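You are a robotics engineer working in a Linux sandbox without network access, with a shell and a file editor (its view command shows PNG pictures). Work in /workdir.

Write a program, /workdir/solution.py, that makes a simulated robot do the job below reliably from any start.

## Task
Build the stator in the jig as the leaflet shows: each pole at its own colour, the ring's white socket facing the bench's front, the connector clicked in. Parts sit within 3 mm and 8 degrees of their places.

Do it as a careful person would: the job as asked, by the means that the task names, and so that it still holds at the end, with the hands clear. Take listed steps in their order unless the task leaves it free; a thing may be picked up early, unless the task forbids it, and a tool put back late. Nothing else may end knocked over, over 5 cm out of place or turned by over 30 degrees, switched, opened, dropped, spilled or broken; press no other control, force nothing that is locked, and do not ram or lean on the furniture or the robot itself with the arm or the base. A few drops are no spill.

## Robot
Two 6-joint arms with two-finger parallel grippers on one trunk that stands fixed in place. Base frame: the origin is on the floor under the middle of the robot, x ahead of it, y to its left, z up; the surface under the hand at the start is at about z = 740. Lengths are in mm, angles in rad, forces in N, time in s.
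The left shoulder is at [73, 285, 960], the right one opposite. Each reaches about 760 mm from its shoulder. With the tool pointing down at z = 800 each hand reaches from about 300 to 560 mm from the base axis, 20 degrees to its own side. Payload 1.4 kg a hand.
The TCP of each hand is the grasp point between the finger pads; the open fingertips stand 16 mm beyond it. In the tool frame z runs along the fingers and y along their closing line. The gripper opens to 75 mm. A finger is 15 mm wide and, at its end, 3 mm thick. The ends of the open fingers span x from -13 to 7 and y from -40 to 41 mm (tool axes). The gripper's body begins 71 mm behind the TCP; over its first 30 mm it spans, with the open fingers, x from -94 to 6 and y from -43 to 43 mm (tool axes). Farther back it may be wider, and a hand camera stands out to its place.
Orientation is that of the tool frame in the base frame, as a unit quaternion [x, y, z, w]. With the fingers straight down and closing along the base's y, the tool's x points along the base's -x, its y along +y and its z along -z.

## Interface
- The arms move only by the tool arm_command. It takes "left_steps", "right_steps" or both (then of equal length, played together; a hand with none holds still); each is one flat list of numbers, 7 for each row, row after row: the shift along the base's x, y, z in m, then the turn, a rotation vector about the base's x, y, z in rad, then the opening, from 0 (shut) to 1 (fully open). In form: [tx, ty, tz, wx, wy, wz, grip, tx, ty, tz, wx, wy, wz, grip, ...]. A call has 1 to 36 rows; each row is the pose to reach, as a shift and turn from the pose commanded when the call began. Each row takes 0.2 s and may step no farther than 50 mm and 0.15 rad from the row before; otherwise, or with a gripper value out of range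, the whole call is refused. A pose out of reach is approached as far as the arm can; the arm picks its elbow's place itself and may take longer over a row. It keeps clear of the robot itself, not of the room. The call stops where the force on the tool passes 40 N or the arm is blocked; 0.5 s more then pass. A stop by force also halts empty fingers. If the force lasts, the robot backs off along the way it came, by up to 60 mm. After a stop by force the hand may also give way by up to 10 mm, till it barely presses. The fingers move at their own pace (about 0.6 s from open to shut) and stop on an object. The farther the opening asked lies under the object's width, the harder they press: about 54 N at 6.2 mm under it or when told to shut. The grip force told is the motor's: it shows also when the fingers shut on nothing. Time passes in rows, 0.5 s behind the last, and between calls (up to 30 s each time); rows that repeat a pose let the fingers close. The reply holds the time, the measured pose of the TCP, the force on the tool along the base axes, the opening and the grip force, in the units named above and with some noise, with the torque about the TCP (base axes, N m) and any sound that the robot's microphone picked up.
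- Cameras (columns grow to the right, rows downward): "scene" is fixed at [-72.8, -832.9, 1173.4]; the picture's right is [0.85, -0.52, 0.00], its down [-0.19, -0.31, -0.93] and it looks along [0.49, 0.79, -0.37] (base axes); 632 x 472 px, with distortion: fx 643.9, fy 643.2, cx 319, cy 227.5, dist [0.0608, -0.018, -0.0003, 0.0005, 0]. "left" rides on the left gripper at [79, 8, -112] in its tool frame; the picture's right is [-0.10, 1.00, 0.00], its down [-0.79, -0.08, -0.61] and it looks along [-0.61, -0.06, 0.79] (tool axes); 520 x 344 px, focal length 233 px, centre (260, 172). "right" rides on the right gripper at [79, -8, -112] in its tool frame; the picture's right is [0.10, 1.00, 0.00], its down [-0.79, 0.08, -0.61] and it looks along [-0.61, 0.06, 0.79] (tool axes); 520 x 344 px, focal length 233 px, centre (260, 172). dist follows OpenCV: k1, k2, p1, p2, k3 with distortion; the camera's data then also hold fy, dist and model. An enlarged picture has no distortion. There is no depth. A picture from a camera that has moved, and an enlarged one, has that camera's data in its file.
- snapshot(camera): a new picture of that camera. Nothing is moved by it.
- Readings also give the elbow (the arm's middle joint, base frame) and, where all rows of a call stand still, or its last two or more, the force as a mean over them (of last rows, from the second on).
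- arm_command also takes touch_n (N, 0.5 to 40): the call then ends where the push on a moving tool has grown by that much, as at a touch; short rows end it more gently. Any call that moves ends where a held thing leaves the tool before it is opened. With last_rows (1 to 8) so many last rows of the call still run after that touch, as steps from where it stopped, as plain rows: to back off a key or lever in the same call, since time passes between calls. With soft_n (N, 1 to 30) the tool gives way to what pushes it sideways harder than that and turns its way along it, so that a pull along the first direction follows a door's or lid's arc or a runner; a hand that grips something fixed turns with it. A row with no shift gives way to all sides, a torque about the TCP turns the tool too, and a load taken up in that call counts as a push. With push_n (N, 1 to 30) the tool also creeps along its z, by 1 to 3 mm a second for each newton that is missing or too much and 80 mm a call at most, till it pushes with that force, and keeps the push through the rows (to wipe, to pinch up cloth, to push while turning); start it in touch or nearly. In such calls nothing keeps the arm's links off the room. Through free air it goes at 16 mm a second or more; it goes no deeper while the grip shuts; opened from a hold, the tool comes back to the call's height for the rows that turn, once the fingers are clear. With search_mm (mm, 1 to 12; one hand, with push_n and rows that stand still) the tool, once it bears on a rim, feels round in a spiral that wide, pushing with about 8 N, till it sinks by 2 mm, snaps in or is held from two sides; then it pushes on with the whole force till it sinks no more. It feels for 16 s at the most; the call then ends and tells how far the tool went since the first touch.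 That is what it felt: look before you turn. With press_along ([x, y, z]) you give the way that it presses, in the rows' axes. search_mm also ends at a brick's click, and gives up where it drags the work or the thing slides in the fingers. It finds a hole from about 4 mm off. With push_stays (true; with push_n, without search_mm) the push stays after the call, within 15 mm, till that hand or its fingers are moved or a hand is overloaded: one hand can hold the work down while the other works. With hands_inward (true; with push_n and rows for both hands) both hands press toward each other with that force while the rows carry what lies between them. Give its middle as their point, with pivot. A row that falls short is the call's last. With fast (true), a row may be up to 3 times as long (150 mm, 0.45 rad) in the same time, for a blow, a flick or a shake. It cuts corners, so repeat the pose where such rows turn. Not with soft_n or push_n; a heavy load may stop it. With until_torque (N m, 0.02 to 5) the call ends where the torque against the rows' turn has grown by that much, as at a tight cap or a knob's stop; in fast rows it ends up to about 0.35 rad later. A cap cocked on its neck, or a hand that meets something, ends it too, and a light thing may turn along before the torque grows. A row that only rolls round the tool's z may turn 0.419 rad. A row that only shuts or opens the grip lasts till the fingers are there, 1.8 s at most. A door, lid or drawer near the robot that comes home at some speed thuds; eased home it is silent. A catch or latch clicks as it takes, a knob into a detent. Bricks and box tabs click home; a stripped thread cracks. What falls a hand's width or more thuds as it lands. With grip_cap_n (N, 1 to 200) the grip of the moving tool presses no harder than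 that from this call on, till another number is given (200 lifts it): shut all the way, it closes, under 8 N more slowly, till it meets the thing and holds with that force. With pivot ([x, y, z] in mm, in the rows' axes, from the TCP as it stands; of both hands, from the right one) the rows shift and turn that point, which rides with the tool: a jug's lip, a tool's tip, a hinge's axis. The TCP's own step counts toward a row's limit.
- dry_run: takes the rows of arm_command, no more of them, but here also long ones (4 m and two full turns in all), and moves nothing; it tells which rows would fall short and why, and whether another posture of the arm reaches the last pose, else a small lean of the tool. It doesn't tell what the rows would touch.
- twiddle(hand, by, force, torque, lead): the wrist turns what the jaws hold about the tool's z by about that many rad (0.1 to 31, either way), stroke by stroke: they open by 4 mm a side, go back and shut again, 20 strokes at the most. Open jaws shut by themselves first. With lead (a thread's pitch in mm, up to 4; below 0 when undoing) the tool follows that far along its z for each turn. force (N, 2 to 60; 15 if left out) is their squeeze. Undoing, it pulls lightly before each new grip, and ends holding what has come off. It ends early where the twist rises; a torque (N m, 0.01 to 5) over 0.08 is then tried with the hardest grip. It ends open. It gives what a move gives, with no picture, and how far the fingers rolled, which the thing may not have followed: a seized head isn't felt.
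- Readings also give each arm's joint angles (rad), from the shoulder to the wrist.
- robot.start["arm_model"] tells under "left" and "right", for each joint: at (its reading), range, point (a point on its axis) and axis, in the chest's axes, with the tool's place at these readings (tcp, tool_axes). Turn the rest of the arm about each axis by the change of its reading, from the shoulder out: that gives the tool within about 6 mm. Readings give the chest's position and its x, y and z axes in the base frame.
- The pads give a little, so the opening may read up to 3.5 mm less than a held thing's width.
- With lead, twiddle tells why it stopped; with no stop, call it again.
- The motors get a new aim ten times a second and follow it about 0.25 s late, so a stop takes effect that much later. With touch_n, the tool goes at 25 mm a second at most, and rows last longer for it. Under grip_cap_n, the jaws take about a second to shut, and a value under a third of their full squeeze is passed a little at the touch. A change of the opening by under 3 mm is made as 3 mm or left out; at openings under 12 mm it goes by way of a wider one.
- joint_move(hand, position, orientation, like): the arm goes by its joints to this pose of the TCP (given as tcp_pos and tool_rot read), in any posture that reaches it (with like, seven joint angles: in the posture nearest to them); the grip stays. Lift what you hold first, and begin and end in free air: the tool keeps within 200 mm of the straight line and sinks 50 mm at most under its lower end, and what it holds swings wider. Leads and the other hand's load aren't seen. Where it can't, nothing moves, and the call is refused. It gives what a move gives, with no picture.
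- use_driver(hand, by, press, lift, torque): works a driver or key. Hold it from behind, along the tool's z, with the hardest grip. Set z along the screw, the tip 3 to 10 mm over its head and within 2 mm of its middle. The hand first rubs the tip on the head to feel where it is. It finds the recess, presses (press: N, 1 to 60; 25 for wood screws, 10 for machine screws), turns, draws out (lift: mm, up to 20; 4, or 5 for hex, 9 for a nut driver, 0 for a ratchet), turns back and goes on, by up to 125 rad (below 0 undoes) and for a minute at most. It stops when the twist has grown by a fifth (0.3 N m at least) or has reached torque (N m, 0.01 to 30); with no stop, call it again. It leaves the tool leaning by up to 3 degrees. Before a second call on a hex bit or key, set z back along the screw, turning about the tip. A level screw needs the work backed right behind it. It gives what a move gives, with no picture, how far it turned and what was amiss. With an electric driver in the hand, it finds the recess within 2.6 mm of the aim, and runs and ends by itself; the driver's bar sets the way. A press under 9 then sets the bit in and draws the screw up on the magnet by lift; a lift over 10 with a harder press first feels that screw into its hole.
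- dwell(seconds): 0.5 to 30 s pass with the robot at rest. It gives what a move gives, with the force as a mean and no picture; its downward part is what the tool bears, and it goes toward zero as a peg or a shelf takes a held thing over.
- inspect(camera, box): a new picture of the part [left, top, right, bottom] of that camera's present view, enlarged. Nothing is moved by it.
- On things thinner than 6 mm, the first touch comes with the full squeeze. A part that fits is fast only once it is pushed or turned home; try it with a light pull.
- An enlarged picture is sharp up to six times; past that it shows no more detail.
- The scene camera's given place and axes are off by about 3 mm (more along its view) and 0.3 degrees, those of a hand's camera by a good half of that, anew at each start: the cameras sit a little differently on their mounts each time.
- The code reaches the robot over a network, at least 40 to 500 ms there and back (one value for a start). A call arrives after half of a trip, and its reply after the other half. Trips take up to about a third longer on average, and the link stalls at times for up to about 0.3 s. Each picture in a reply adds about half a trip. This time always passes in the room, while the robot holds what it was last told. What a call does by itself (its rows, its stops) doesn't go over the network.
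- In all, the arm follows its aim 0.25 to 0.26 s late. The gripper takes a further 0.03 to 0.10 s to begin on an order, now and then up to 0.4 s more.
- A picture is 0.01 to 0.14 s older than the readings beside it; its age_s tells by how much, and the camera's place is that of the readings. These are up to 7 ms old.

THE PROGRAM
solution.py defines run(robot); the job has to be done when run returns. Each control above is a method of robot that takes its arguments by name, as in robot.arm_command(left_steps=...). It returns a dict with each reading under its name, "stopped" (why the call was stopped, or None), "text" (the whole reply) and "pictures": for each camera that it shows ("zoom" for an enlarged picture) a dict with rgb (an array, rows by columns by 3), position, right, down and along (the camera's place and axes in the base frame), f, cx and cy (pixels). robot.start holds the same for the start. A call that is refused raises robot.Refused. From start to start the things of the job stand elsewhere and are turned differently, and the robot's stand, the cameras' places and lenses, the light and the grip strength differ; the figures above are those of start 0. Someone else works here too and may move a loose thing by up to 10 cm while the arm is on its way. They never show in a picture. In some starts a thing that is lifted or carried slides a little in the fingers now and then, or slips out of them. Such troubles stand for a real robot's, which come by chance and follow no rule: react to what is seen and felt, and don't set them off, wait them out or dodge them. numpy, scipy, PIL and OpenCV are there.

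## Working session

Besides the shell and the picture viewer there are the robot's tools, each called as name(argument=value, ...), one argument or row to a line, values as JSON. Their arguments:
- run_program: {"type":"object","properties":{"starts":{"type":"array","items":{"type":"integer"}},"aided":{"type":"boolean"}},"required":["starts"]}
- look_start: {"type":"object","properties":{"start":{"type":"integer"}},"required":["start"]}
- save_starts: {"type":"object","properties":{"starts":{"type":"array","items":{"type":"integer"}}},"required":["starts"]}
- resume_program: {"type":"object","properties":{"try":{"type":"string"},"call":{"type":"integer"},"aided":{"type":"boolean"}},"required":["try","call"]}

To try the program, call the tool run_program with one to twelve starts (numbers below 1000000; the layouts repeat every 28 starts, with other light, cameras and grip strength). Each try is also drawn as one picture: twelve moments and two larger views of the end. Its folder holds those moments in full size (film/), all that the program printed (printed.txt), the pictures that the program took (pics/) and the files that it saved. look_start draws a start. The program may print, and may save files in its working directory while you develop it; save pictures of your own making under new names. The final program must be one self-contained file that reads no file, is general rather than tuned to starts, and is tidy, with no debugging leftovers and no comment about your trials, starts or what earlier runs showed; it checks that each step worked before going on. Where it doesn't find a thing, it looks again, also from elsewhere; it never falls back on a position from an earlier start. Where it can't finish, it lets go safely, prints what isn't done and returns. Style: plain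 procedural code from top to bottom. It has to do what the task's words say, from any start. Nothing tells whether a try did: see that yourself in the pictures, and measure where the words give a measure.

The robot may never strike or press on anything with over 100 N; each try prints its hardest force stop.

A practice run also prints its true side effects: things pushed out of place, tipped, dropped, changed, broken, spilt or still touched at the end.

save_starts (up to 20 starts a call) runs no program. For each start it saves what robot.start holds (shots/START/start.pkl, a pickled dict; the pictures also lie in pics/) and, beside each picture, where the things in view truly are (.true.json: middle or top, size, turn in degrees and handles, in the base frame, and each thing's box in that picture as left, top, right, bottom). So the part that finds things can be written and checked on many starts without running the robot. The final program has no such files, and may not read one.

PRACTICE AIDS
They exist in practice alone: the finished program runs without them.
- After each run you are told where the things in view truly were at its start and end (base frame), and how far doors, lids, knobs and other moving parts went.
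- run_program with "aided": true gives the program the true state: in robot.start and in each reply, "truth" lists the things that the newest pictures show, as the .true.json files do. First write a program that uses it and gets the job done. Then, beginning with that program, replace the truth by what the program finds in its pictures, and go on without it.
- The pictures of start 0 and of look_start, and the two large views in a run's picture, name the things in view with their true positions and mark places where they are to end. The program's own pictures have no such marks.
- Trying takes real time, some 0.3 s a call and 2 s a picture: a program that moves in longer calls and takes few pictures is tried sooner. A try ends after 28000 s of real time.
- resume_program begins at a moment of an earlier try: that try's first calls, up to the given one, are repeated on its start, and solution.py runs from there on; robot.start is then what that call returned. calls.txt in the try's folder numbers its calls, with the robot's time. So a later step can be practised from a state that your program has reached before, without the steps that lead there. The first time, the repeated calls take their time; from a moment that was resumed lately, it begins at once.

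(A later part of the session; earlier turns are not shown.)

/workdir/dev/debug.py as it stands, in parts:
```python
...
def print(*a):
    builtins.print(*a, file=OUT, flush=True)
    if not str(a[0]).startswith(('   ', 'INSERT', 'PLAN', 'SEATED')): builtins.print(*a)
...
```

```bash
cd /workdir && cat src/8_survey.py src/9_handling.py src/a_job.py dev/debug.py; cat mk.sh tools/seg.sh tools/see.py tools/resume.py tools/lib.py tools/ed.py
```

```text
# ---------------------------------------------------------------- surveying

SURVEY = {'left': [(x, 130) for x in (290, 390, 490, 590)], 'right': [(x, -240) for x in (290, 390, 490, 590)]}


def vantage(arm, place, distance):
    """A pose of the tool from which its camera sees this place on the bench clear of the fingers, or None."""
    way = np.subtract(place[:2], SHOULDERS[arm['hand']][:2])
    sight = apply(arm['mount'], np.array([0, -0.4, 0.917]) * distance)
    for lean in np.radians(range(0, 50, 3)):
        R = rz(0.5 * np.arctan2(way[1], way[0])) @ ry(np.pi - lean)
        T = pose(R, np.r_[place[:2], BENCH_Z] - R @ sight)
        if within_reach(joints_for(arm, T), 0.06) and T[2, 3] > BENCH_Z + 100:
            return T
    return None


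def calibrate_camera(arm):
    """Finds the fingertips in the camera, unless done before. Tells whether both are known."""
    rays = arm['fingertips']
    for side in {1, -1} - set(rays):
        ray = fingertip_ray(arm, side)
        if ray is not None:
            rays[side] = ray
            if len(rays) == 2:
                seat_camera(arm, rays)
    return len(rays) == 2


def look_over(cell, arm, place, distance=320):
    """Looks at a place from above: at the jig, to learn the arm's true posture, at bare bench, and for what is
    missing. Tells whether it saw the jig."""
    T = vantage(arm, place, distance)
    if T is None:
        return False
    take_turn(cell, arm)
    arm['opening'] = FULL_GAP
    travel(cell, arm, T)
    view = whole_view(arm)
    places = likely_places(arm, view, 'jig') if calibrate_camera(arm) else []
    seen = identify_jig(cell, arm, places[0]) if places else None
    if seen is not None:
        if not cell['jig']:
            cell['jig'] = {'kind': 'jig', 'T': as_it_rests({'kind': 'jig', 'T': seen}), 'seat': None}
            cell['things'].append(cell['jig'])
        correct_bias(arm, seen, cell['jig']['T'])
        arm['set'] = True
    if arm['set']:
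        view['T'] = tool_pose(arm) @ arm['mount']
        cell['bare'] = np.maximum(cell['bare'], from_above(arm, view, 0)[BENCH])
        find_missing(cell, arm, view)
    return seen is not None


def find_jig(cell):
    """Finds the jig with each arm in turn."""
    for arm in reversed(cell['arms']):
        if not any(look_over(cell, arm, place) for place in ((450, -70), (500, -160), (500, 60), (340, -150), (340, 50))):
            raise RuntimeError(f"the {arm['hand']} camera did not find the jig")


def survey(cell):
    """Looks over the whole bench, and again from other places while something is missing."""
    for again, aside in enumerate(((0, 0), (-40, 90), (45, -100))):
        for arm in cell['arms']:
            for place in SURVEY[arm['hand']]:
                if missing(cell) or not again:
                    look_over(cell, arm, np.add(place, aside))
    if missing(cell):
        raise RuntimeError('not found: ' + ', '.join(missing(cell)))
    map_ground(cell)


def find_again(cell, thing):
    """Looks for a thing that isn't where it was: round that place first, then everywhere."""
    cell['things'] = [other for other in cell['things'] if other is not thing]
    place = middle(thing)[:2]
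    arms = sorted(cell['arms'], key=lambda arm: apart(tool_pose(arm), thing['T']))
    for arm, aside in itertools.product(arms, ((0, 0), (75, 0), (-50, 50), (-20, -80))):
        if missing(cell):
            look_over(cell, arm, np.clip(place + aside, (280, -480), (620, 480)))
    if missing(cell):
        survey(cell)


def set_up(robot):
    arms = [new_arm(robot, hand) for hand in SHOULDERS]
    cell = {'arms': arms, 'things': [], 'jig': None, 'bare': np.zeros(GRID.shape[:2]),
            'ground': np.full(GRID.shape[:2], BENCH_Z + 60)}
    for arm in arms:
        park(cell, arm)
        whole_view(arm)
        calibrate_camera(arm)
    return cell


# ---------------------------------------------------------------- picking and fitting

GRIP_FORCE = 25
# The way into its seat for each kind, as (outward, above) in the seat's frame: stations to pass, and the mouth,
# where it meets the rim; how closely to line up there (mm and rad); and the height to let go at.
WAYS = {**{name: {'stations': [(8, 37), (6, 13)], 'mouth': (0.3, 6), 'slack': [0.6, 0.35, 1.5, 0.02, 0.03, 0.025],
                  'let go': height} for name, height in zip(POLES, (3, 4.5, 4.5))},
        'shell': {'stations': [(0, 32)], 'mouth': (0, 19), 'slack': [0.5, 0.5, 1.8, 0.02, 0.02, 0.1], 'let go': 2.5},
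        'ring': {'stations': [(0, 17)], 'mouth': (0, 4), 'slack': [0.5, 0.5, 1.8, 0.02, 0.02, 0.025], 'let go': 1.8},
        'can': {'stations': [(0, 44)], 'mouth': (0, 26), 'slack': [0.5, 0.5, 1.8, 0.018, 0.018, 0.1], 'let go': 3},
        'connector': {'stations': [(-4, 24)], 'mouth': (0, 5), 'slack': [0.35, 0.35, 1.8, 0.03, 0.03, 0.02],
                      'let go': 2}}
HOVER = 3.2


def close_in(arm, now, goal, scale):
    """One move toward the goal, of a frame that rides with the tool. Tells whether it was there already."""
    if np.abs(scale @ offset(goal, now)).max() < 1:
        return True
    if near(now, goal, [8, 8, 8, 0.04, 0.04, 0.08]):
        tap(arm, now, goal, scale)
    else:
        glide(arm, goal @ inv(now) @ tool_pose(arm))
    return False


def reach_round(cell, arm, thing, grasp):
    """Lowers the open fingers round the thing. Tells whether they got there."""
    rider = inv(grasp['tool']) @ grasp['spot']
    for height, slack in ((grasp['depth'] + 5, [3, 2, 3, 0.04, 0.04, 0.06]), (0, [1.3, 1.2, 0.7, 0.035, 0.035, 0.04])):
        for attempt in range(16):
            goal = shift(z=height) @ thing['T'] @ grasp['spot']
            if close_in(arm, tool_pose(arm) @ rider, goal, gauge(goal, slack) / (1 + attempt / 12)):
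                break
            if not sight_thing(cell, arm, thing, 6) and not sight_thing(cell, arm, thing, 14):
                return False
        else:
            return False
    return True


def rise(arm, height):
    glide(arm, shift(z=height) @ tool_pose(arm))


def holds(arm, grasp):
    return grasp['width'] - 4.5 < arm['gap'] < grasp['width'] + 3


def let_go(arm, grasp, room=7):
    arm['load'] = None
    set_opening(arm, grasp['width'] + room)
    rise(arm, grasp['depth'] + 16)


def pick(cell, arm, thing, grasp):
    """Takes the thing up. Tells whether the hand holds it."""
    take_turn(cell, arm)
    arm['opening'] = grasp['gap']
    travel(cell, arm, shift(z=grasp['depth'] + 24) @ as_it_rests(thing) @ grasp['tool'])
    if not sight_thing(cell, arm, thing, 20) or not reach_round(cell, arm, thing, grasp):
        rise(arm, 20)
        return False
    set_opening(arm, 0, grip_cap_n=GRIP_FORCE)
    thing['in hand'] = inv(tool_pose(arm)) @ thing['T']
    arm['load'] = thing
    if holds(arm, grasp):
        rise(arm, 12)
        if holds(arm, grasp) and sight_load(cell, arm):
            return True
    let_go(arm, grasp)
    return False


def watch(cell, arm, grasp):
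    """Looks where the held thing is against the jig. Tells whether it saw both."""
    return holds(arm, grasp) and sight_load(cell, arm) and sight_jig(cell, arm)


def steer(cell, arm, grasp, goal, slack, tries, hover=0.0):
    """Brings the held thing to where the shoulder alone would lower it onto the goal, that far above it.
    Tells whether it is still in sight."""
    for attempt in range(tries):
        now = arm['load']['T']
        slant = levers(arm, now)[:, 1]
        slant /= slant[2]
        shear = np.eye(6)
        shear[:, 2] = 2 * shear[:, 2] - slant
        if close_in(arm, now, nudged(goal, hover * slant), gauge(goal, slack) @ shear / (1 + attempt / 14)):
            break
        if not watch(cell, arm, grasp):
            return False
    return True


def dip(arm, depth):
    """Lowers the held thing by the shoulder alone, whose arc is known better than any move of several joints."""
    shoulder = np.eye(6)[1]
    q = arm['q'] - shoulder * depth / levers(arm, arm['load']['T'])[2, 1]
    play(arm, [arm['q'], q + shoulder * DRAG * 0.6, *[q + shoulder * DRAG] * 2, q])


def insert(cell, arm, seat, grasp):
    """Takes the held thing into its seat, deep enough to let go. Tells whether it is in."""
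    thing = arm['load']
    way = WAYS[thing['kind']]
    stations = [seat @ shift(out, 0, above) for out, above in way['stations']]
    if not travel(cell, arm, stations[0] @ inv(thing['in hand'])) or not watch(cell, arm, grasp):
        return False
    for station in stations:
        if not steer(cell, arm, grasp, station, np.maximum(way['slack'], [2.5, 1.8, 4, 0.02, 0.02, 0.04]), 6):
            return False
    out, rim = way['mouth']
    for attempt in range(9):
        aside = rz(2.4 * attempt)[0] * 0.3 * np.sqrt(attempt)
        if not steer(cell, arm, grasp, seat @ shift(*aside + (out, 0, rim)), way['slack'], 16, HOVER):
            return False
        dip(arm, (thing['T'] - seat)[2, 3] - rim + 3)
        stalls, height = 0, rim
        while stalls < 2:
            if not watch(cell, arm, grasp):
                return False
            before, height = height, (thing['T'] - seat)[2, 3]
            stalls += before - height < 0.7
            if height < way['let go']:
                return True
            if stalls < 2:
                glide(arm, seat @ shift(out, 0, max(height - 7, -3)) @ inv(thing['in hand']), 4)
        if thing['kind'] in (*POLES, 'connector') and height < way['mouth'][1] - 0.9:
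            return True
        rim = min(height, way['mouth'][1])
    return False


def set_down(cell, arm, goal, grasp):
    """Stands the held thing on the bench and lets go."""
    thing = arm['load']
    if travel(cell, arm, shift(z=16) @ goal @ inv(thing['in hand'])) and holds(arm, grasp):
        sight_load(cell, arm)
        glide(arm, shift(z=9) @ goal @ inv(thing['in hand']))
        glide(arm, shift(z=-7) @ goal @ inv(thing['in hand']), 3)
    let_go(arm, grasp, 16)


def is_seated(cell, arm, thing, seat):
    """Looks whether the thing sits in its seat."""
    thing['T'] = seat
    return sight_jig(cell, arm) and sight_thing(cell, arm, thing, 5) and near(thing['T'], seat, [2, 2, 1.8, 0.1, 0.1, 0.12])


def seats_for(cell, kind):
    """The poses that would do for the next part of this kind."""
    jig = cell['jig']['T']
    if kind in POLES:
        taken = [thing['seat'] for thing in of_kind(cell, kind) if thing['seat'] is not None]
        pockets = [jig @ pocket(k) for k in range(POLES.index(kind), 9, 3)]
        return [T for T in pockets if all(apart(T, other) > 5 for other in taken)]
    if kind == 'ring':
        return [max([jig @ pose(rz(k * np.pi / 2), 26 * UP) for k in range(4)], key=lambda T: T[0, 0])]
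    if kind == 'connector':
        return [of_kind(cell, 'ring')[0]['T'] @ SOCKET @ pose(rz(turn), UP) for turn in (0, np.pi)]
    return [jig @ pose(rz(turn), {'shell': 7, 'can': 12}[kind] * UP) for turn in np.radians(range(0, 360, 30))]


def fit_one(cell, kind):
    """Gets one more part of this kind into the jig."""
    for attempt in range(8):
        plan = plan_move(cell, [thing for thing in of_kind(cell, kind) if thing['seat'] is None], seats_for(cell, kind))
        arm, thing, grasp, goal = plan['arm'], plan['thing'], plan['grasp'], plan['goal']
        if np.isinf(plan['effort']):
            raise RuntimeError(f'no hand can get at the {kind}')
        if pick(cell, arm, thing, grasp):
            if not plan['seat']:
                set_down(cell, arm, goal, grasp)
            elif insert(cell, arm, goal, grasp):
                let_go(arm, grasp)
                if is_seated(cell, arm, thing, goal) or kind == 'connector':
                    thing['seat'] = goal
                    return
                raise RuntimeError('not seated')
            elif holds(arm, grasp):
                raise RuntimeError('insertion failed')
            else:
                let_go(arm, grasp)
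        if not sight_thing(cell, arm, thing, 10):
            find_again(cell, thing)
    raise RuntimeError(f'the {kind} would not go in')


# ---------------------------------------------------------------- the job

def unseated(cell, kind):
    return KINDS[kind]['count'] - sum(thing['seat'] is not None for thing in of_kind(cell, kind))


def build(cell):
    for kind in (*POLES, 'shell', 'ring', 'can', 'connector'):
        while unseated(cell, kind):
            fit_one(cell, kind)


def run(robot):
    cell = set_up(robot)
    find_jig(cell)
    survey(cell)
    build(cell)


# ======== development hooks
import pickle, time, traceback
np.set_printoptions(precision=2, suppress=True, linewidth=200)
LOG = []; NPIC = [0]; CALLS = [0]
def deg(o): return np.r_[o[:3], np.degrees(o[3:])]
def draw(view, mesh, T, others=(), s=1.5, txt=''):
    im = cv2.resize(np.clip(view['rgb'], 0, 255).astype(np.uint8), None, fx=s, fy=s, interpolation=cv2.INTER_CUBIC)
    l = outline(view, mesh, T, others)
    if len(l['points']):
        uv = project(view, apply(T, l['points']))[0]; px, cl = trace(view, l, T, 2)
        for u, p, c in zip(uv, px, cl):
            ok = c > 0.15 and np.linalg.norm(u - p) < 1.2
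            cv2.circle(im, tuple(int(x) for x in np.rint((u + .5) * s - .5)), 1, (0, 255, 0) if ok else (255, 0, 255), -1)
    cv2.putText(im, txt, (4, 14), 0, 0.5, (255, 255, 0), 1, 16)
    return im
_measure, _play, _tap, _follow, _make_view = measure, play, tap, follow, make_view
LAST = {}
def make_view(picture, gain, T):
    NPIC[0] += 1
    LAST['pic'] = dict(n=NPIC[0], jpg=cv2.imencode('.jpg', picture['rgb'][..., ::-1], [1, 95, cv2.IMWRITE_JPEG_SAMPLING_FACTOR, cv2.IMWRITE_JPEG_SAMPLING_FACTOR_444])[1], f=picture['f'], cx=picture['cx'], cy=picture['cy'], gain=np.array(gain), T=T.copy(), call=CALLS[0])
    LOG.append(dict(kind='pic', **LAST['pic']))
    return _make_view(picture, gain, T)
def measure(cell, arm, thing, guesses, search, doubt, level=True):
    T0 = thing['T'].copy()
    T, q = _measure(cell, arm, thing, guesses, search, doubt, level); RES.clear()
    LOG.append(dict(kind='measure', n=NPIC[0], what=thing['kind'], T0=T0, guesses=guesses, T=T, q=q, search=search, doubt=doubt, level=level, tool=tool_pose(arm), gap=arm['gap'], hand=arm['hand'], joints=arm['q'].copy(), bias=arm['bias'].copy(), held=thing is arm['load'],
                    others=[(t['kind'], t['T'].copy()) for t in cell['things'] if t is not thing and apart(t['T'], T0) < 160]))
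    print(f"    #{NPIC[0]} {thing['kind']} q={q:.2f}", deg(offset(T, T0)), ('in hand', (inv(tool_pose(arm)) @ T)[:3, 3]) if thing is arm['load'] else '')
    return T, q
def play(arm, aims, **o):
    q0 = arm['q'].copy(); r = _play(arm, aims, **o)
    LOG.append(dict(kind='play', hand=arm['hand'], q0=q0, aims=np.array(aims), q=arm['q'].copy(), kick=arm['kick'].copy(), f=r[arm['hand'] + '_ft_force'], gap=arm['gap'], t=r['t'], call=CALLS[0]))
    extra = [l for l in r['text'].split('\n') if not l.startswith(('t:', 'left', 'right', 'chest'))]
    if r['stopped'] or extra: print('  !! call', CALLS[0], extra)
    return r
def tap(arm, now, goal, slack):
    q0 = arm['q'].copy(); r = _tap(arm, now, goal, slack)
    print(f'   tap c{CALLS[0]} miss', deg(gauge(goal, np.ones(6)) @ offset(goal, now)), 'want', np.rint((LOG[-1]['aims'][-1] - q0) * 1e3), 'got', np.rint((arm['q'] - q0) * 1e3), 'gap', arm['gap'])
    return r
def follow(arm, path):
    r = _follow(arm, path)
    print(f"   move c{CALLS[0]} t={LOG[-1]['t']} {arm['hand']} rows", len(path), 'to', tool_pose(arm)[:3, 3], 'err', np.rint((arm['q'] - path[-1]) * 1e3), (tool_pose(arm) - tool_pose(arm, path[-1]))[:3, 3], 'gap', arm['gap'])
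    return r
_dip = dip
def dip(arm, depth):
    q0 = arm['q'].copy(); _dip(arm, depth); print(f'   dip c{CALLS[0]}', round(depth, 1), np.rint((arm['q'] - q0) * 1e3))
_insert, _watch = insert, watch
def insert(cell, arm, seat, grasp):
    LAST['seat'] = seat; r = _insert(cell, arm, seat, grasp); print(f'INSERT c{CALLS[0]}', r); return r
def watch(cell, arm, grasp):
    r = _watch(cell, arm, grasp); print(f'     at #{NPIC[0]}', deg(offset(inv(LAST['seat']) @ arm['load']['T'], np.eye(4))), '' if r else 'LOST'); return r
_plan_move, _is_seated, _identify, _fit_one = plan_move, is_seated, identify, fit_one
def plan_move(cell, things, seats):
    t = time.time(); p = _plan_move(cell, things, seats); th = p['thing']
    print(f"PLAN c{CALLS[0]}", th['kind'], middle(th), 'up', th['T'][2, :3], p['arm']['hand'], 'seat' if p['seat'] else 'bench', p['goal'][:3, 3], 'effort', round(p['effort'], 2), 'z', (as_it_rests(th) @ p['grasp']['tool'])[:3, 2], (p['goal'] @ p['grasp']['tool'])[:3, 2], 'q', joints_for(p['arm'], p['goal'] @ p['grasp']['tool']), round(time.time() - t, 1))
    return p
def is_seated(cell, arm, thing, seat):
    before = deg(offset(inv(seat) @ thing['T'], np.eye(4)))
    r = _is_seated(cell, arm, thing, seat); print(f'SEATED c{CALLS[0]}', thing['kind'], r, 'released at', before, 'now', deg(offset(inv(seat) @ thing['T'], np.eye(4)))); return r
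_identify_jig, _best_fit = identify_jig, best_fit
RES = []
def best_fit(*a):
    r = _best_fit(*a); RES.append(r); return r
def note(cell, arm, kind, place, r):
    print(f'    #{NPIC[0]} identify', kind, place, r is not None, np.array([q for T, q in RES]))
    T, q = max(RES, key=lambda x: x[1]); RES.clear()
    if T is not None:
        LOG.append(dict(kind='measure', n=NPIC[0], what=kind, place=place, T=T, q=q, tool=tool_pose(arm), gap=arm['gap'], hand=arm['hand'], joints=arm['q'].copy(), bias=arm['bias'].copy(), others=[(t['kind'], t['T'].copy()) for t in cell['things'] if apart(t['T'], T) < 160 and not (kind == 'jig' == t['kind'])]))
    return r
def identify(cell, arm, kind, place): return note(cell, arm, kind, place, _identify(cell, arm, kind, place))
def identify_jig(cell, arm, place): return note(cell, arm, 'jig', place, _identify_jig(cell, arm, place))
def snap(cell):
    return pickle.dumps(dict(cell, bare=cell['bare'].astype(np.float16), ground=cell['ground'].astype(np.float16), arms=[{k: v for k, v in a.items() if k != 'robot'} for a in cell['arms']]))
def fit_one(cell, kind):
    import zlib
    LOG.append(dict(kind='state', call=CALLS[0], next=kind, cell=zlib.compress(snap(cell))))
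    return _fit_one(cell, kind)
class Counter:
    def __init__(self, robot): self.r = robot
    def __getattr__(self, k):
        a = getattr(self.r, k)
        if k in ('arm_command', 'inspect', 'snapshot', 'dwell', 'dry_run', 'joint_move'): CALLS[0] += 1
        return a
_run = run
import builtins
OUT = open('full.txt', 'w')
def print(*a):
    builtins.print(*a, file=OUT, flush=True)
    if not str(a[0]).startswith(('   ', 'INSERT', 'PLAN', 'SEATED')): builtins.print(*a)
def run(robot):
    t = time.time(); c = time.process_time()
    try: _run(Counter(robot))
    except Exception: print(traceback.format_exc()[-600:])
    print('wall', round(time.time() - t), 'cpu', round(time.process_time() - c), 'calls', CALLS[0])
    pickle.dump(LOG, open('log.pkl', 'wb'))
#!/bin/sh
cd /workdir && cat src/*.py "$@" dev/debug.py > solution.py && python3 -c "exec(open('solution.py').read())"
#!/bin/bash
# run, first call, last call
f=$(ls -d /workdir/runs/$1* | head -1)/full.txt
awk -v a=$2 -v b=$3 '{ if (match($0,/ c[0-9]+ /)) { c=substr($0,RSTART+2,RLENGTH-3)+0 } if (c>=a && c<=b) print }' $f | sed -E 's/\. / /g; s/\.\]/]/g; s/ +/ /g; s/\[ /[/g; s/array//; s/\(.in hand., /H/; s/[()]//g' | cut -c1-${4:-150}
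exec(open('/workdir/tools/lib.py').read())
L=loadlog(sys.argv[1]); cols=int(sys.argv[2]); s=float(sys.argv[3])
P={e['n']:e for e in L if e['kind']=='pic'}; M={e['n']:e for e in L if e['kind']=='measure'}
ns=[]
for a in sys.argv[4:]:
    if a=='whole': ns+=[n for n in P if P[n]['f']<240]
    elif '-' in a: x,y=map(int,a.split('-')); ns+=range(x,y+1)
    else: ns.append(a)
ims=[]
for n in ns:
    raw=str(n).endswith('r'); n=int(str(n).rstrip('r'))
    v=toview(P[n])
    if n in M and not raw: m=M[n]; ims.append(draw(v,KINDS[m['what']]['mesh'],m['T'],others_of(m),s,f"{n} {m['what']} {m['q']:.2f}"))
    else:
        im=cv2.resize(np.clip(topic(P[n])['rgb']*P[n]['gain'],0,255).astype(np.uint8),None,fx=s,fy=s,interpolation=cv2.INTER_CUBIC); cv2.putText(im,str(n),(4,14),0,0.5,(255,255,0),1,16); ims.append(im)
pgrid(ims,cols,'/workdir/tmp/a.png')
import sys,glob,pickle,base64
# run, call -> dev/resume.py holding the cell at that call
L=pickle.load(open(sorted(glob.glob(f'/workdir/runs/{sys.argv[1]}*'))[0]+'/log.pkl','rb'))
S=[e for e in L if e.get('kind')=='state']; print([(e['call'],e['next']) for e in S])
if len(sys.argv)>2:
    e=[e for e in S if e['call']==int(sys.argv[2])][0]
    open('/workdir/dev/resume.py','w').write(f"""
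def restore(robot):
    import base64, zlib
    cell = pickle.loads(zlib.decompress(base64.b64decode({base64.b64encode(e['cell'])!r})))
    cell['bare'] = cell['bare'].astype(float); cell['ground'] = cell['ground'].astype(float); CALLS[0] = {e['call']}
    for arm in cell['arms']:
        arm['robot'] = robot; take_reading(arm, robot.start); hold_here(arm)
    return cell
def run(robot):
    build(restore(robot))
""")
import os; os.environ["OPENBLAS_NUM_THREADS"]="1"
import sys, glob, pickle, time; sys.path[:0]=['/workdir/tools']
from plot import panel, grid as pgrid
for _f in sorted(glob.glob('/workdir/src/*.py')): exec(compile(open(_f).read(),_f,'exec'))
np.set_printoptions(precision=2,suppress=True,linewidth=190)
_d=open('/workdir/dev/debug.py').read(); exec(_d[_d.index('def deg'):_d.index('_measure, _play')])
def rundir(r): return sorted(glob.glob(f'/workdir/runs/{r}*' if '_' not in r else f'/workdir/runs/{r.replace("_","_start") if "start" not in r else r}'))[0]
def loadlog(r): return [{'kind':None,**e} for e in pickle.load(open(rundir(r)+'/log.pkl','rb'))]
def topic(e): return dict(rgb=cv2.imdecode(e['jpg'],1)[...,::-1],f=e['f'],cx=e['cx'],cy=e['cy'])
def toview(e): return make_view(topic(e),e['gain'],e['T'])
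def others_of(m): return [moved(finger_mesh(m['gap']),m['tool'])]+[moved(KINDS[k]['mesh'],T) for k,T in m['others']]
def sub(p,*pairs):
    s=open(p).read()
    for a,b in pairs:
        assert s.count(a)==1,(p,a,s.count(a)); s=s.replace(a,b)
    open(p,'w').write(s)
def cut(p,a,b,new):
    s=open(p).read(); i=s.index(a); j=s.index(b,i) if b else len(s); open(p,'w').write(s[:i]+new+s[j:])
```

```bash
cd /workdir && tools/seg.sh 020 860 1000 170 | grep -v -E '^ #' | head -120; python3 tools/resume.py 020; sed -n '855,865p' runs/020_start0/calls.txt; tail -3 runs/020_start0/calls.txt
```

```text
SEATED c860 can True released at [-0.6 -0.81 -0.46 -0.24 0.12 0.06] now [-0.62 -0.79 -0.25 -0.07 -0.07 0.1 ]
PLAN c860 connector [435.52 -345.06 745.2 ] up [1 -0 0] right seat [424.57 -133.81 791.84] effort 5.35 z [0.05 -0.57 -0.82] [0.82 -0.02 -0.58] q [0.6 0.35 2.57 -0.67 0.49
 move c861 t=743.4 right rows 31 to [432.25 -345.65 786.87] err [2 3 7 1 -7 0] [-3.4 0.74 -2.96] gap 32.2
 move c863 t=745.6 right rows 5 to [439.45 -347.28 769.76] err [-0 4 1 -1 -10 1] [-1.15 0.78 -2.7 ] gap 32.2
 move c865 t=747.4 right rows 4 to [439.67 -348.04 758.67] err [0 -0 6 -5 -4 -1] [-1.31 0.18 -1.33] gap 32.2
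 tap c867 miss [0.26 -0.89 -1.02 0.16 0.25 0.09] want [2 0 0 -3 8 0] got [3 0 0 -6 0 0] gap 32.2
 tap c869 miss [0.41 0.17 -1.11 -0.13 0.31 0.07] want [2 0 0 2 8 2] got [2 0 0 2 5 6] gap 32.2
 move c872 t=754.2 right rows 4 to [441.03 -345.78 770.48] err [2 1 2 -7 0 0] [0.46 0.82 -0.77] gap 16.2
 move c875 t=763.7 right rows 39 to [411.25 -135.43 820.27] err [1 7 5 9 -1 4] [-3.94 -1.91 -5.29] gap 16.2
 at #84 [-1.03 2.16 17.23 1.24 6.12 0.51] 
 move c879 t=766.2 right rows 5 to [416.41 -132.99 829.88] err [-0 -3 3 -11 1 -0] [1.25 0.44 1.6 ] gap 16.2
 at #86 [-4.52 -0.71 25.91 -0.27 -0.04 -0.26] 
 move c882 t=768.6 right rows 5 to [410.76 -135.07 810.32] err [-3 2 3 4 2 1] [-1.34 -2.35 -1.96] gap 16.2
 at #89 [1.94 2.48 5.26 0.15 -9.37 -1.16] 
 move c886 t=771.5 right rows 6 to [409.45 -135.37 807.73] err [3 3 3 11 12 4] [-2.87 -2.64 -3.07] gap 16.2
 at #92 [-0.49 2.26 5.77 0.65 6.25 0.67] 
 move c890 t=774.1 right rows 5 to [412.79 -131.69 813.34] err [2 -1 2 -11 2 -4] [0.99 0.8 1.5 ] gap 16.2
 at #95 [-2.96 -2.8 10.45 -0.61 4.07 -0.07] 
 move c894 t=776.8 right rows 4 to [412.44 -133.24 813.03] err [-1 -2 2 -2 2 -0] [0.34 -0.64 0.7 ] gap 16.2
 at #98 [-0.1 -0.38 8.29 -0.25 1.05 -0.21] 
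 tap c898 miss [-1.06 -0.42 -0.1 -0.03 -0.64 0.21] want [0 4 0 -9 0 -6] got [2 7 0 -3 0 -5] gap 16.2
 at #101 [2.74 0.21 5.51 0.29 -10.49 -0.69] 
 move c902 t=781.8 right rows 6 to [408.99 -134.29 806.9 ] err [3 3 6 7 2 3] [-3.6 -1.61 -3.71] gap 16.2
 at #104 [2.99 1.93 5.7 0.08 12.74 -3.17] 
 move c906 t=784.9 right rows 7 to [416.63 -132.33 815.02] err [4 -9 6 -8 7 3] [0.15 0.65 2.68] gap 16.2
 at #107 [-2.51 -2.89 10.55 -0.86 2.57 1.54] 
 tap c910 miss [1.38 2.15 -2.33 0.6 -2.15 -1.54] want [0 4 0 8 9 16] got [2 2 0 9 10 16] gap 16.2
 at #110 [-3.74 -1.15 9.35 -1.19 -0.29 1.61] 
 tap c914 miss [2.59 0.4 -1.12 0.93 0.71 -1.6 ] want [0 -3 0 16 0 26] got [4 -12 0 10 0 31] gap 16.2
 at #112 [-3.16 -2.35 12.39 -2.49 -1.17 1.45] 
 tap c917 miss [2.06 1.63 -4.17 2.22 1.59 -1.44] want [0 9 0 6 4 11] got [-2 9 0 2 5 9] gap 16.2
 at #114 [-1.6 -0.97 8.23 -2.24 -1.77 1.14] 
 dip c920 6.2 [-2 8 0 0 -1 0]
 at #117 [-0.37 -0.46 5.58 -1.93 -7.05 0.66] 
 move c924 t=795.4 right rows 5 to [411.69 -133.27 808.24] err [7 -18 6 -6 19 -0] [0.97 0.13 6.3 ] gap 16.2
 at #119 [-0.64 -0.62 5.4 0.13 -0.13 -0.39] 
 tap c927 miss [-0.76 -0.46 2.8 -0.43 0.53 0.39] want [0 -9 0 3 0 -3] got [4 -21 0 5 2 -1] gap 16.2
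 at #121 [-2.78 -1.92 11.57 -0.33 0.36 -0.51] 
 tap c930 miss [1.48 0.92 -3.35 0.03 0.04 0.51] want [0 8 0 3 0 3] got [0 3 -2 5 0 3] gap 16.2
 at #123 [-1.62 -1.31 9.54 -0.22 0.05 -0.55] 
 dip c933 7.5 [0 14 2 -3 0 0]
 at #125 [-0.08 -0.32 4.39 0.15 -0.82 -0.7 ] 
 move c936 t=802.9 right rows 4 to [411.92 -133.74 807.47] err [3 -18 8 -9 11 -3] [1 -0.3 6.15] gap 16.2
 at #128 [-1.04 -0.64 5.39 -0.03 1.98 0.18] 
 tap c940 miss [-0.09 0.18 2.81 -0.27 -1.58 -0.18] want [0 -12 0 11 0 -5] got [0 -26 -2 13 2 -4] gap 16.2
 at #130 [-2.84 -1.82 12.71 -0.37 2.52 0.21] 
 tap c943 miss [1.82 1.45 -4.49 0.07 -2.11 -0.22] want [0 11 0 3 0 0] got [0 14 0 0 0 0] gap 16.2
 at #132 [-0.82 -0.46 7.18 0.09 1.57 0.1 ] 
 dip c946 5.2 [0 8 2 -7 0 0]
 at #135 [-0.95 -0.31 5.5 0.22 3 0.45] 
 move c950 t=811.0 right rows 4 to [411.99 -132.07 807.84] err [12 -10 13 -35 24 -12] [1.26 1.31 6.06] gap 16.2
 at #138 [-1.63 -0.88 5.52 0.28 3.22 0.2 ] 
 move c954 t=813.5 right rows 4 to [412.34 -131.26 814.17] err [2 -6 3 -7 2 -1] [0.76 0.9 2.58] gap 16.2
 at #140 [-2.09 -2.31 10.3 -0.63 3.48 0.2 ] 
 move c957 t=815.6 right rows 4 to [410.65 -131.65 813.39] err [5 -6 7 -8 7 6] [-0.87 0.53 1.38] gap 16.2
 at #142 [0.4 -1.58 10.19 -0.6 -1.97 -0.55] 
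 move c960 t=817.5 right rows 3 to [407.43 -133.96 806.54] err [2 6 3 14 -1 4] [-4.23 -1.73 -5 ] gap 16.2
 at #144 [3.05 1.8 2.26 0.2 1.94 -0.05] 
 tap c963 miss [-3.97 -3.12 5.9 -0.49 -1.53 0.05] want [0 -10 0 -16 0 5] got [0 -19 0 0 0 2] gap 16.2
 at #146 [0.45 0.05 9.2 -0.5 2.85 0.68] 
 move c966 t=821.1 right rows 3 to [409.06 -133.19 810.52] err [1 -1 11 -9 1 -1] [-2.37 -1.12 -1.45] gap 16.2
 at #148 [1.89 -1.91 7.15 -0.29 -1.75 -0.33] 
 tap c969 miss [-2.74 0.65 1.04 -0 2.17 0.33] want [0 5 0 -17 9 -14] got [0 5 0 -18 5 -16] gap 16.2
 at #150 [-0.69 -1.35 7.74 0.32 1.05 0.38] 
 dip c972 5.7 [3 9 0 -1 2 0]
 at #153 [0.77 -0.88 5.52 0.93 -1.57 0.21] 
 move c976 t=827.3 right rows 4 to [413.31 -132.46 808.81] err [3 -19 5 -7 10 0] [1.9 0.85 6.83] gap 16.2
 at #156 [-0.59 -1.17 5.27 -0.58 -4.15 -1.24] 
 move c980 t=829.8 right rows 4 to [410.75 -132.26 807.83] err [2 7 3 -3 -4 3] [-1.74 0.57 -2.75] gap 16.2
 at #159 [2.06 -0.77 5.65 -0.61 10.26 -3.31] 
 move c984 t=832.6 right rows 6 to [417.82 -131.64 813.72] err [3 -3 2 -9 2 3] [0.74 1.54 1.65] gap 16.2
 at #162 [-5.19 -3.83 9.49 -0.97 1.37 3.57] 
 tap c988 miss [3.46 3.2 -1.25 0.72 -0.94 -3.56] want [0 -7 0 29 14 44] got [0 -14 0 22 16 45] gap 16.2
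 at #164 [-4.57 -2.08 12.22 -2.13 -0.09 1.95] 
 tap c991 miss [2.87 1.47 -3.99 1.87 0.51 -1.94] want [0 6 0 12 3 22] got [4 7 0 14 5 23] gap 16.2
 at #166 [-1.14 -0.07 7.4 -2.34 -1.78 0.97] 
 dip c994 5.4 [0 5 0 -1 0 2]
 at #168 [-0.16 0.3 5.6 -2.16 -5.95 0.58] 
 move c997 t=840.6 right rows 5 to [412.16 -134.84 807.74] err [5 -16 7 -6 24 -3] [1.06 -1.47 5.88] gap 16.2
 at #171 [2.35 0.35 5.74 0.34 7.1 -4.89] 
[(728, 'shell'), (783, 'ring'), (821, 'can'), (860, 'connector')]
855 730.6 s inspect
856 730.8 s inspect
857 732.2 s arm_command
858 734.4 s arm_command
859 734.4 s inspect
860 734.7 s inspect
861 743.4 s arm_command
862 743.5 s inspect
863 745.6 s arm_command
864 745.6 s inspect
865 747.4 s arm_command
1152 940.9 s inspect
1153 941.0 s inspect
1154 941.4 s inspect
```

```bash
cd /workdir && tools/seg.sh 020 872 906 170 | grep -E '^ #' | head -40; python3 tools/see.py 020 3 1.1 81 82 85 88 91 84 89 101 100r
```

```text
 #81 connector q=0.77 [-0.02 -0.05 0 -0.75 0.54 -0.04] H[0.42, 0.05, 16.6 ]
 #82 connector q=0.51 [0.3 -0.08 -2.48 -0.1 -0.04 -0.42] H[2.26, 0 , 18.28]
 #83 connector q=0.88 [1.46 -0.04 -0.97 -0.24 -7.13 0.46] H[0.36, 0.06, 18.35]
 #84 jig q=0.90 [0.4 0.66 0.32 0.67 -0.03 -0.06] 
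 #85 connector q=0.72 [-0.17 -0.01 -0.03 0.01 0.62 -0.19] H[0.5 , 0.05, 18.24]
 #86 jig q=0.96 [0.62 -0.2 -0.23 0.01 0.04 0.02] 
 #87 connector q=0.61 [-0.45 0 -0.16 0.03 2.01 0.07] H[0.92, 0.03, 18.01]
 #88 connector q=0.65 [-1.97 -0.01 -0.54 0.11 9.32 -0.75] H[2.2 , -0.05, 17.11]
 #89 jig q=0.81 [-0.31 0.69 0.38 0.02 -0.08 0.14] 
 #90 connector q=0.53 [0.2 -0 -0.83 0.08 -0.26 -0.12] H[2.8 , -0.04, 17.72]
 #91 connector q=0.70 [1.72 0.06 0.57 -0.13 -6.4 1.1 ] H[0.81, 0.07, 18.27]
 #92 jig q=0.92 [-0.45 0.4 -0.16 0.24 -0.03 -0.03] 
 #93 connector q=0.62 [-0.54 -0.03 -0.15 0.07 2.06 -0.63] H[1.25, 0.01, 17.93]
 #94 connector q=0.86 [0.3 -0.02 0.27 -0.01 -3.06 -0.24] H[0.41, 0.07, 18.35]
 #95 jig q=0.89 [-0.54 -1.19 -0.38 -0.18 0.09 -0.01] 
 #96 connector q=0.64 [-0.81 -0.03 -0.24 0.06 3.28 -0.39] H[1.12, 0 , 17.89]
 #97 connector q=0.81 [-0.24 -0.03 0.05 -0.07 -0.56 -0.13] H[0.53, 0.03, 18.13]
 #98 jig q=0.86 [1.25 -0.31 0.75 -0.02 -0.1 -0.04] 
 #99 connector q=0.65 [-0.78 -0.02 -0.29 0.14 3.88 -0.49] H[1.25, -0.02, 17.73]
 #100 connector q=0.66 [-2.41 -0.07 -0.62 0.01 11.36 -0.7 ] H[2.57, -0.12, 16.72]
 #101 jig q=0.81 [-0.31 0.67 0.03 -0.03 0.01 0.06] 
 #102 connector q=0.65 [0.33 0.01 -0.76 0.23 -1.37 -0.66] H[3.05, -0.1 , 17.39]
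 #103 connector q=0.72 [-1.39 -0.2 0.69 0.06 -13 -3.1 ] H[2.68, -0.36, 15.18]
 #104 jig q=0.91 [-0.9 0.98 -0.68 0.25 0.02 0.07] 
 #105 connector q=0.49 [-0 0.01 0.04 0.05 -0.13 -0.13] H[2.65, -0.35, 15.15]
 #106 connector q=0.61 [1.8 0.25 0.07 0.1 -1.51 1.69] H[1.42, -0.15, 16.47]
 #107 jig q=0.91 [0.69 -1.21 0.5 -0.19 0.01 -0.01] 
```

View /workdir/tmp/a.png

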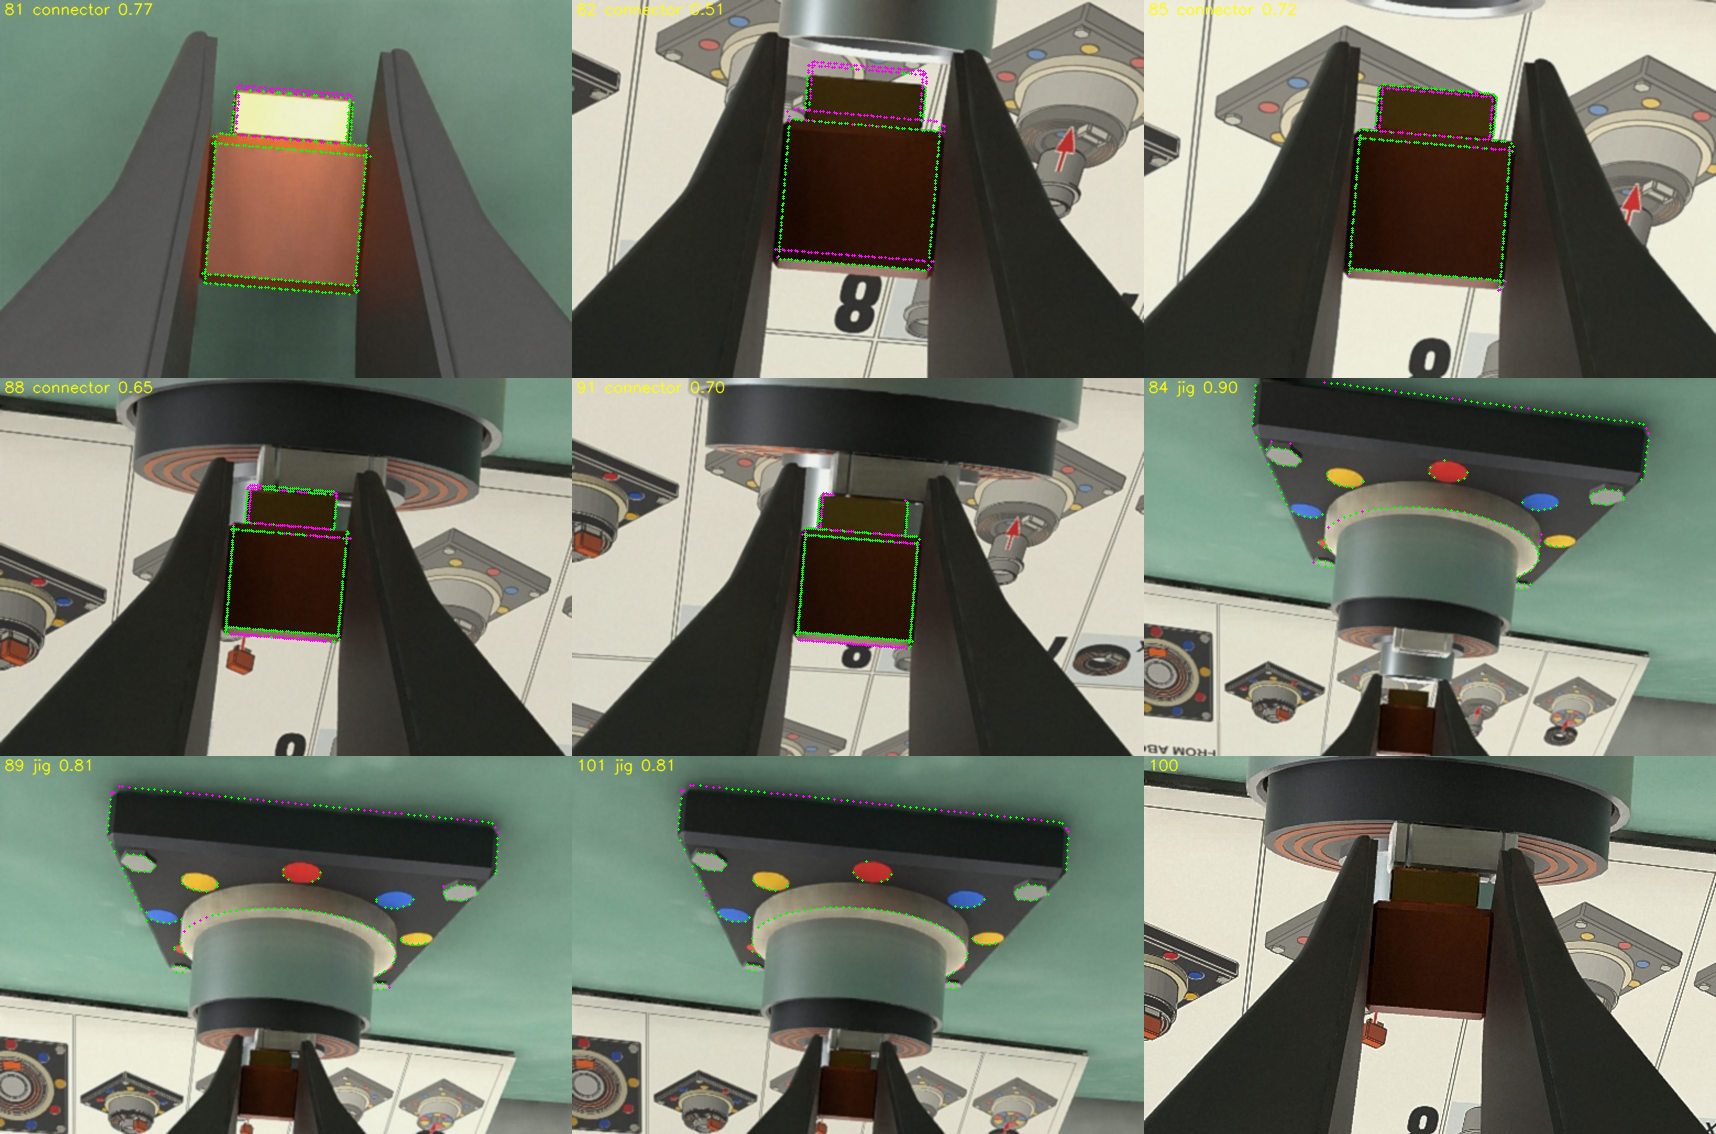

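```bash
cd /workdir && tools/seg.sh 020 875 1154 170 | grep -E '^ at' | awk '{print $2,$3,$4,$5,$7}' | awk '$4<5.0' ; tools/seg.sh 020 957 963 170; python3 tools/see.py 020 3 1.1 143r 124r 118r 143 141r 145r
```

```text
#125 [-0.08 -0.32 4.39 -0.82
#144 [3.05 1.8 2.26 1.94
#204 [0.31 -0.59 4.58 -9.78
#214 [4.2 0.83 1.7 -4.27
#217 [2.97 1.34 4.2 0.25
#219 [3.38 1.19 4.3 -2.85
#221 [6.45 0.9 0.74 -2.93
#224 [2.75 2.37 2.96 4.38
#233 [2.03 -0.65 4.61 -18.95
#237 [2.6 -0.39 3.63 1.75
 move c957 t=815.6 right rows 4 to [410.65 -131.65 813.39] err [5 -6 7 -8 7 6] [-0.87 0.53 1.38] gap 16.2
 #141 connector q=0.68 [-0.72 -0.01 -0.22 0.05 2.89 -0.28] H[1 , 0.02, 17.93]
 #142 jig q=0.85 [-0.33 0.1 -0.73 -0.07 0.04 0.03] 
 at #142 [0.4 -1.58 10.19 -0.6 -1.97 -0.55] 
 move c960 t=817.5 right rows 3 to [407.43 -133.96 806.54] err [2 6 3 14 -1 4] [-4.23 -1.73 -5 ] gap 16.2
 #143 connector q=0.90 [0.63 0.01 0.26 0.03 -2.75 0.08] H[0.41, 0.06, 18.26]
 #144 jig q=0.85 [0.2 1.16 0.99 0.01 -0.13 0.12] 
 at #144 [3.05 1.8 2.26 0.2 1.94 -0.05] 
 tap c963 miss [-3.97 -3.12 5.9 -0.49 -1.53 0.05] want [0 -10 0 -16 0 5] got [0 -19 0 0 0 2] gap 16.2
 #145 connector q=0.83 [0.18 0.07 -0 0 -0.04 0.82] H[0.31, 0.14, 18.4 ]
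 #146 jig q=0.91 [0.09 0.28 -0.1 0.06 -0.01 0.02] 
 at #146 [0.45 0.05 9.2 -0.5 2.85 0.68] 
```

View /workdir/tmp/a.png

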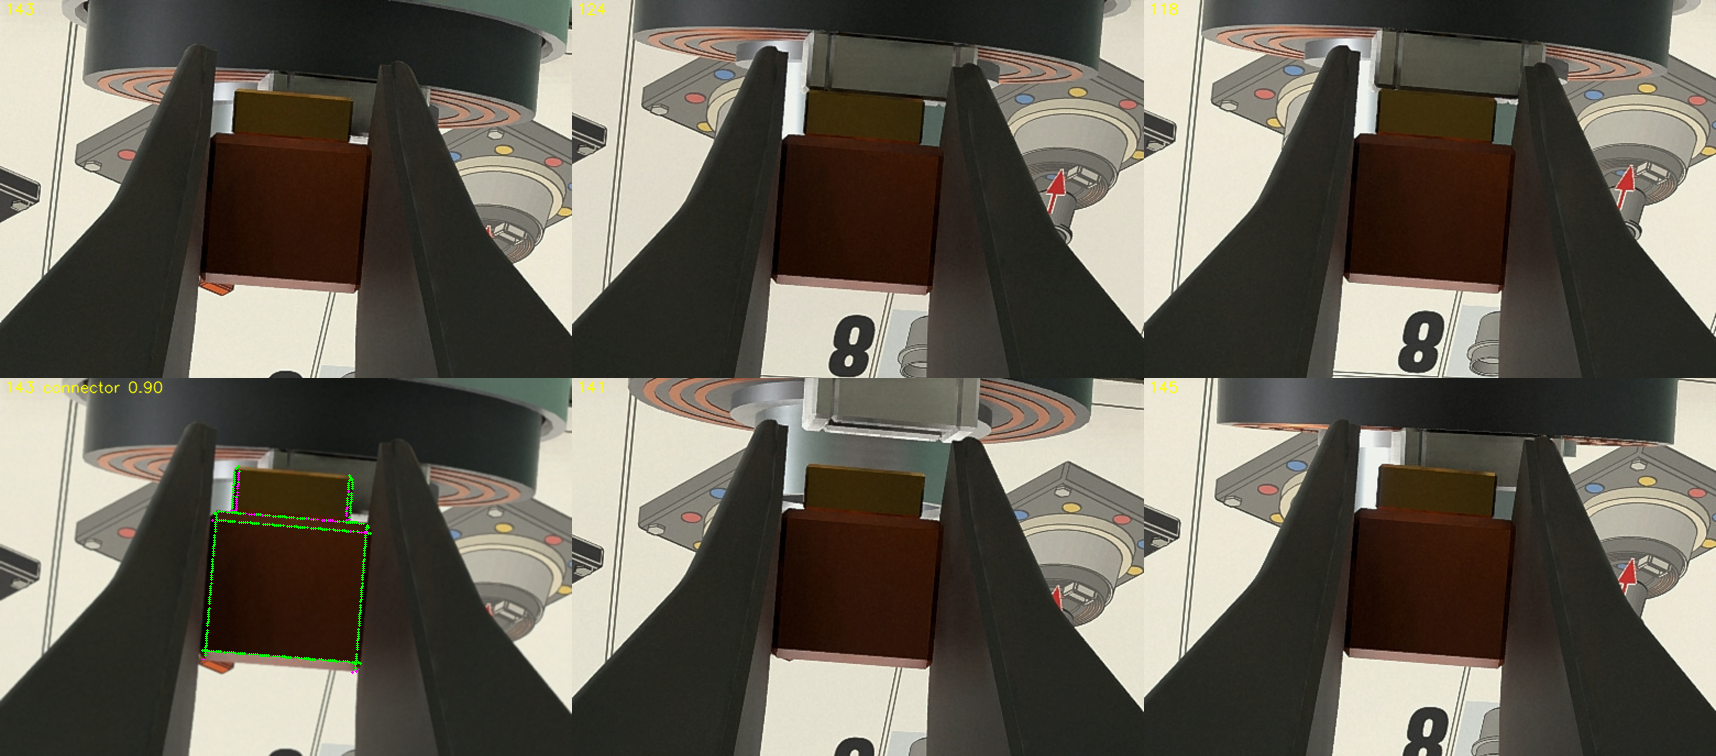

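```bash
cd /workdir && ls shots/0 shots/0/pics; python3 - <<'E'
import json,glob
for s in range(14):
    seen={}
    for f in sorted(glob.glob(f'shots/{s}/pics/*.true.json')):
        d=json.load(open(f))
        if s==0 and 'scene' in f: print(json.dumps(d)[:900])
        for t in (d if isinstance(d,list) else d.get('things',[])): seen[t['name']]=t
    print(s,[(k,{a:b for a,b in t.items() if a not in('name','box')}) for k,t in seen.items() if 'onnector' in k or 'older' in k])
E
```

```text
shots/0:
pics
start.pkl

shots/0/pics:
000_left.json
000_left.png
000_left.true.json
000_right.json
000_right.png
000_right.true.json
000_scene.json
000_scene.png
000_scene.true.json
{"time_s": 0.0, "things": [{"name": "red wound pole", "centre": [336.0, -44.0, 753.0], "size": [14.0, 18.0, 26.0], "yaw": -153.0, "tilt": 0, "foot_top_z": [740.0, 766.0], "box": [269, 262, 281, 283]}, {"name": "yellow wound pole", "centre": [537.0, -32.0, 753.0], "size": [14.0, 18.0, 26.0], "yaw": -158.0, "tilt": 0, "foot_top_z": [740.0, 766.0], "box": [372, 234, 382, 252]}, {"name": "blue wound pole", "centre": [392.0, -54.0, 753.0], "size": [14.0, 18.0, 26.0], "yaw": 45.0, "tilt": 0, "foot_top_z": [740.0, 766.0], "box": [307, 257, 317, 276]}, {"name": "red wound pole", "centre": [424.0, -6.0, 753.0], "size": [14.0, 18.0, 26.0], "yaw": -121.0, "tilt": 0, "foot_top_z": [740.0, 766.0], "box": [307, 243, 318, 258]}, {"name": "yellow wound pole", "centre": [495.0, -32.0, 753.0], "size": [14.0, 18.0, 26.0], "yaw": -24.0, "tilt": 0, "foot_top_z": [740.0, 766.0], "box": [353, 239, 363, 257]}, 
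0 [('phase connector', {'centre': [439.0, -352.0, 744.0], 'size': [17.0, 9.0, 20.0], 'yaw': -173.0, 'tilt': 90, 'foot_top_z': [740.0, 749.0]})]
1 [('phase connector', {'centre': [413.0, -325.0, 744.0], 'size': [17.0, 9.0, 20.0], 'yaw': 75.0, 'tilt': 90, 'foot_top_z': [740.0, 749.0]})]
2 [('phase connector', {'centre': [610.0, -219.0, 744.0], 'size': [17.0, 9.0, 20.0], 'yaw': 178.0, 'tilt': 90, 'foot_top_z': [740.0, 749.0]})]
3 []
4 [('phase connector', {'centre': [495.0, -225.0, 754.0], 'size': [17.0, 9.0, 20.0], 'yaw': -90.0, 'tilt': 0, 'foot_top_z': [744.0, 764.0]})]
5 [('phase connector', {'centre': [408.0, -292.0, 744.0], 'size': [17.0, 9.0, 20.0], 'yaw': 15.0, 'tilt': 90, 'foot_top_z': [740.0, 749.0]})]
6 [('phase connector', {'centre': [498.0, -245.0, 744.0], 'size': [17.0, 9.0, 20.0], 'yaw': -151.0, 'tilt': 90, 'foot_top_z': [740.0, 749.0]})]
7 [('phase connector', {'centre': [545.0, -225.0, 754.0], 'size': [17.0, 9.0, 20.0], 'yaw': -90.0, 'tilt': 0, 'foot_top_z': [744.0, 764.0]})]
8 []
9 [('phase connector', {'centre': [545.0, -325.0, 754.0], 'size': [17.0, 9.0, 20.0], 'yaw': -90.0, 'tilt': 0, 'foot_top_z': [744.0, 764.0]})]
10 [('phase connector', {'centre': [495.0, -362.0, 744.0], 'size': [17.0, 9.0, 20.0], 'yaw': -123.0, 'tilt': 90, 'foot_top_z': [740.0, 749.0]})]
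11 [('phase connector', {'centre': [487.0, -190.0, 744.0], 'size': [17.0, 9.0, 20.0], 'yaw': 76.0, 'tilt': 90, 'foot_top_z': [740.0, 749.0]})]
12 [('phase connector', {'centre': [529.0, -299.0, 747.0], 'size': [17.0, 9.0, 20.0], 'yaw': -116.0, 'tilt': 100, 'foot_top_z': [740.0, 754.0]})]
13 [('phase connector', {'centre': [532.0, -308.0, 744.0], 'size': [17.0, 9.0, 20.0], 'yaw': -97.0, 'tilt': 90, 'foot_top_z': [740.0, 749.0]})]
```

```bash
cd /workdir && tools/seg.sh 020 783 860 120 | grep -E '^ #' | grep -E 'ring' | head -30
```

```text
 #31 ring q=0.95 [8.31 -0.77 -2.55 -0.24 -0.26 0.14] 
 #32 ring q=0.92 [-0.46 1 -0.2 -0.06 0.08 -0.07] 
 #33 ring q=0.93 [-0.05 -0.66 -0.1 0.01 -0.07 0.08] 
 #34 ring q=0.92 [-0.04 0.04 0.03 0 0.02 -0.09] 
 #35 ring q=0.92 [-0.19 0.12 -0.16 0.03 -0 0.01] 
 #36 ring q=0.96 [-0.02 0.09 0.01 -0.01 0.02 -0.08] H[-1.09, -0.03, 20.83]
 #37 ring q=0.95 [0.03 -0.02 -0.03 -0.02 -0.02 0.06] H[-1.12, -0.04, 20.86]
 #39 ring q=0.95 [0.01 0.02 -0 0.03 -0.02 -0.02] H[-1.12, -0.02, 20.87]
 #41 ring q=0.94 [-0.02 0 0.02 -0.01 0.02 0.01] H[-1.1 , -0.02, 20.84]
 #43 ring q=0.94 [-0.01 -0.02 -0 -0.01 0.02 -0.01] H[-1.1 , -0.04, 20.84]
 #45 ring q=0.95 [-0.02 0.02 0.03 0.03 -0 -0.02] H[-1.08, -0.03, 20.81]
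 #47 ring q=0.94 [-0 -0.01 -0 -0.03 0 0 ] H[-1.08, -0.05, 20.82]
 #49 ring q=0.91 [-0.03 0.02 0.03 0.07 0.09 0 ] H[-1.04, -0.03, 20.78]
 #52 ring q=0.92 [-0.35 -1.4 -1.22 0.14 0.15 -0.14] 
```

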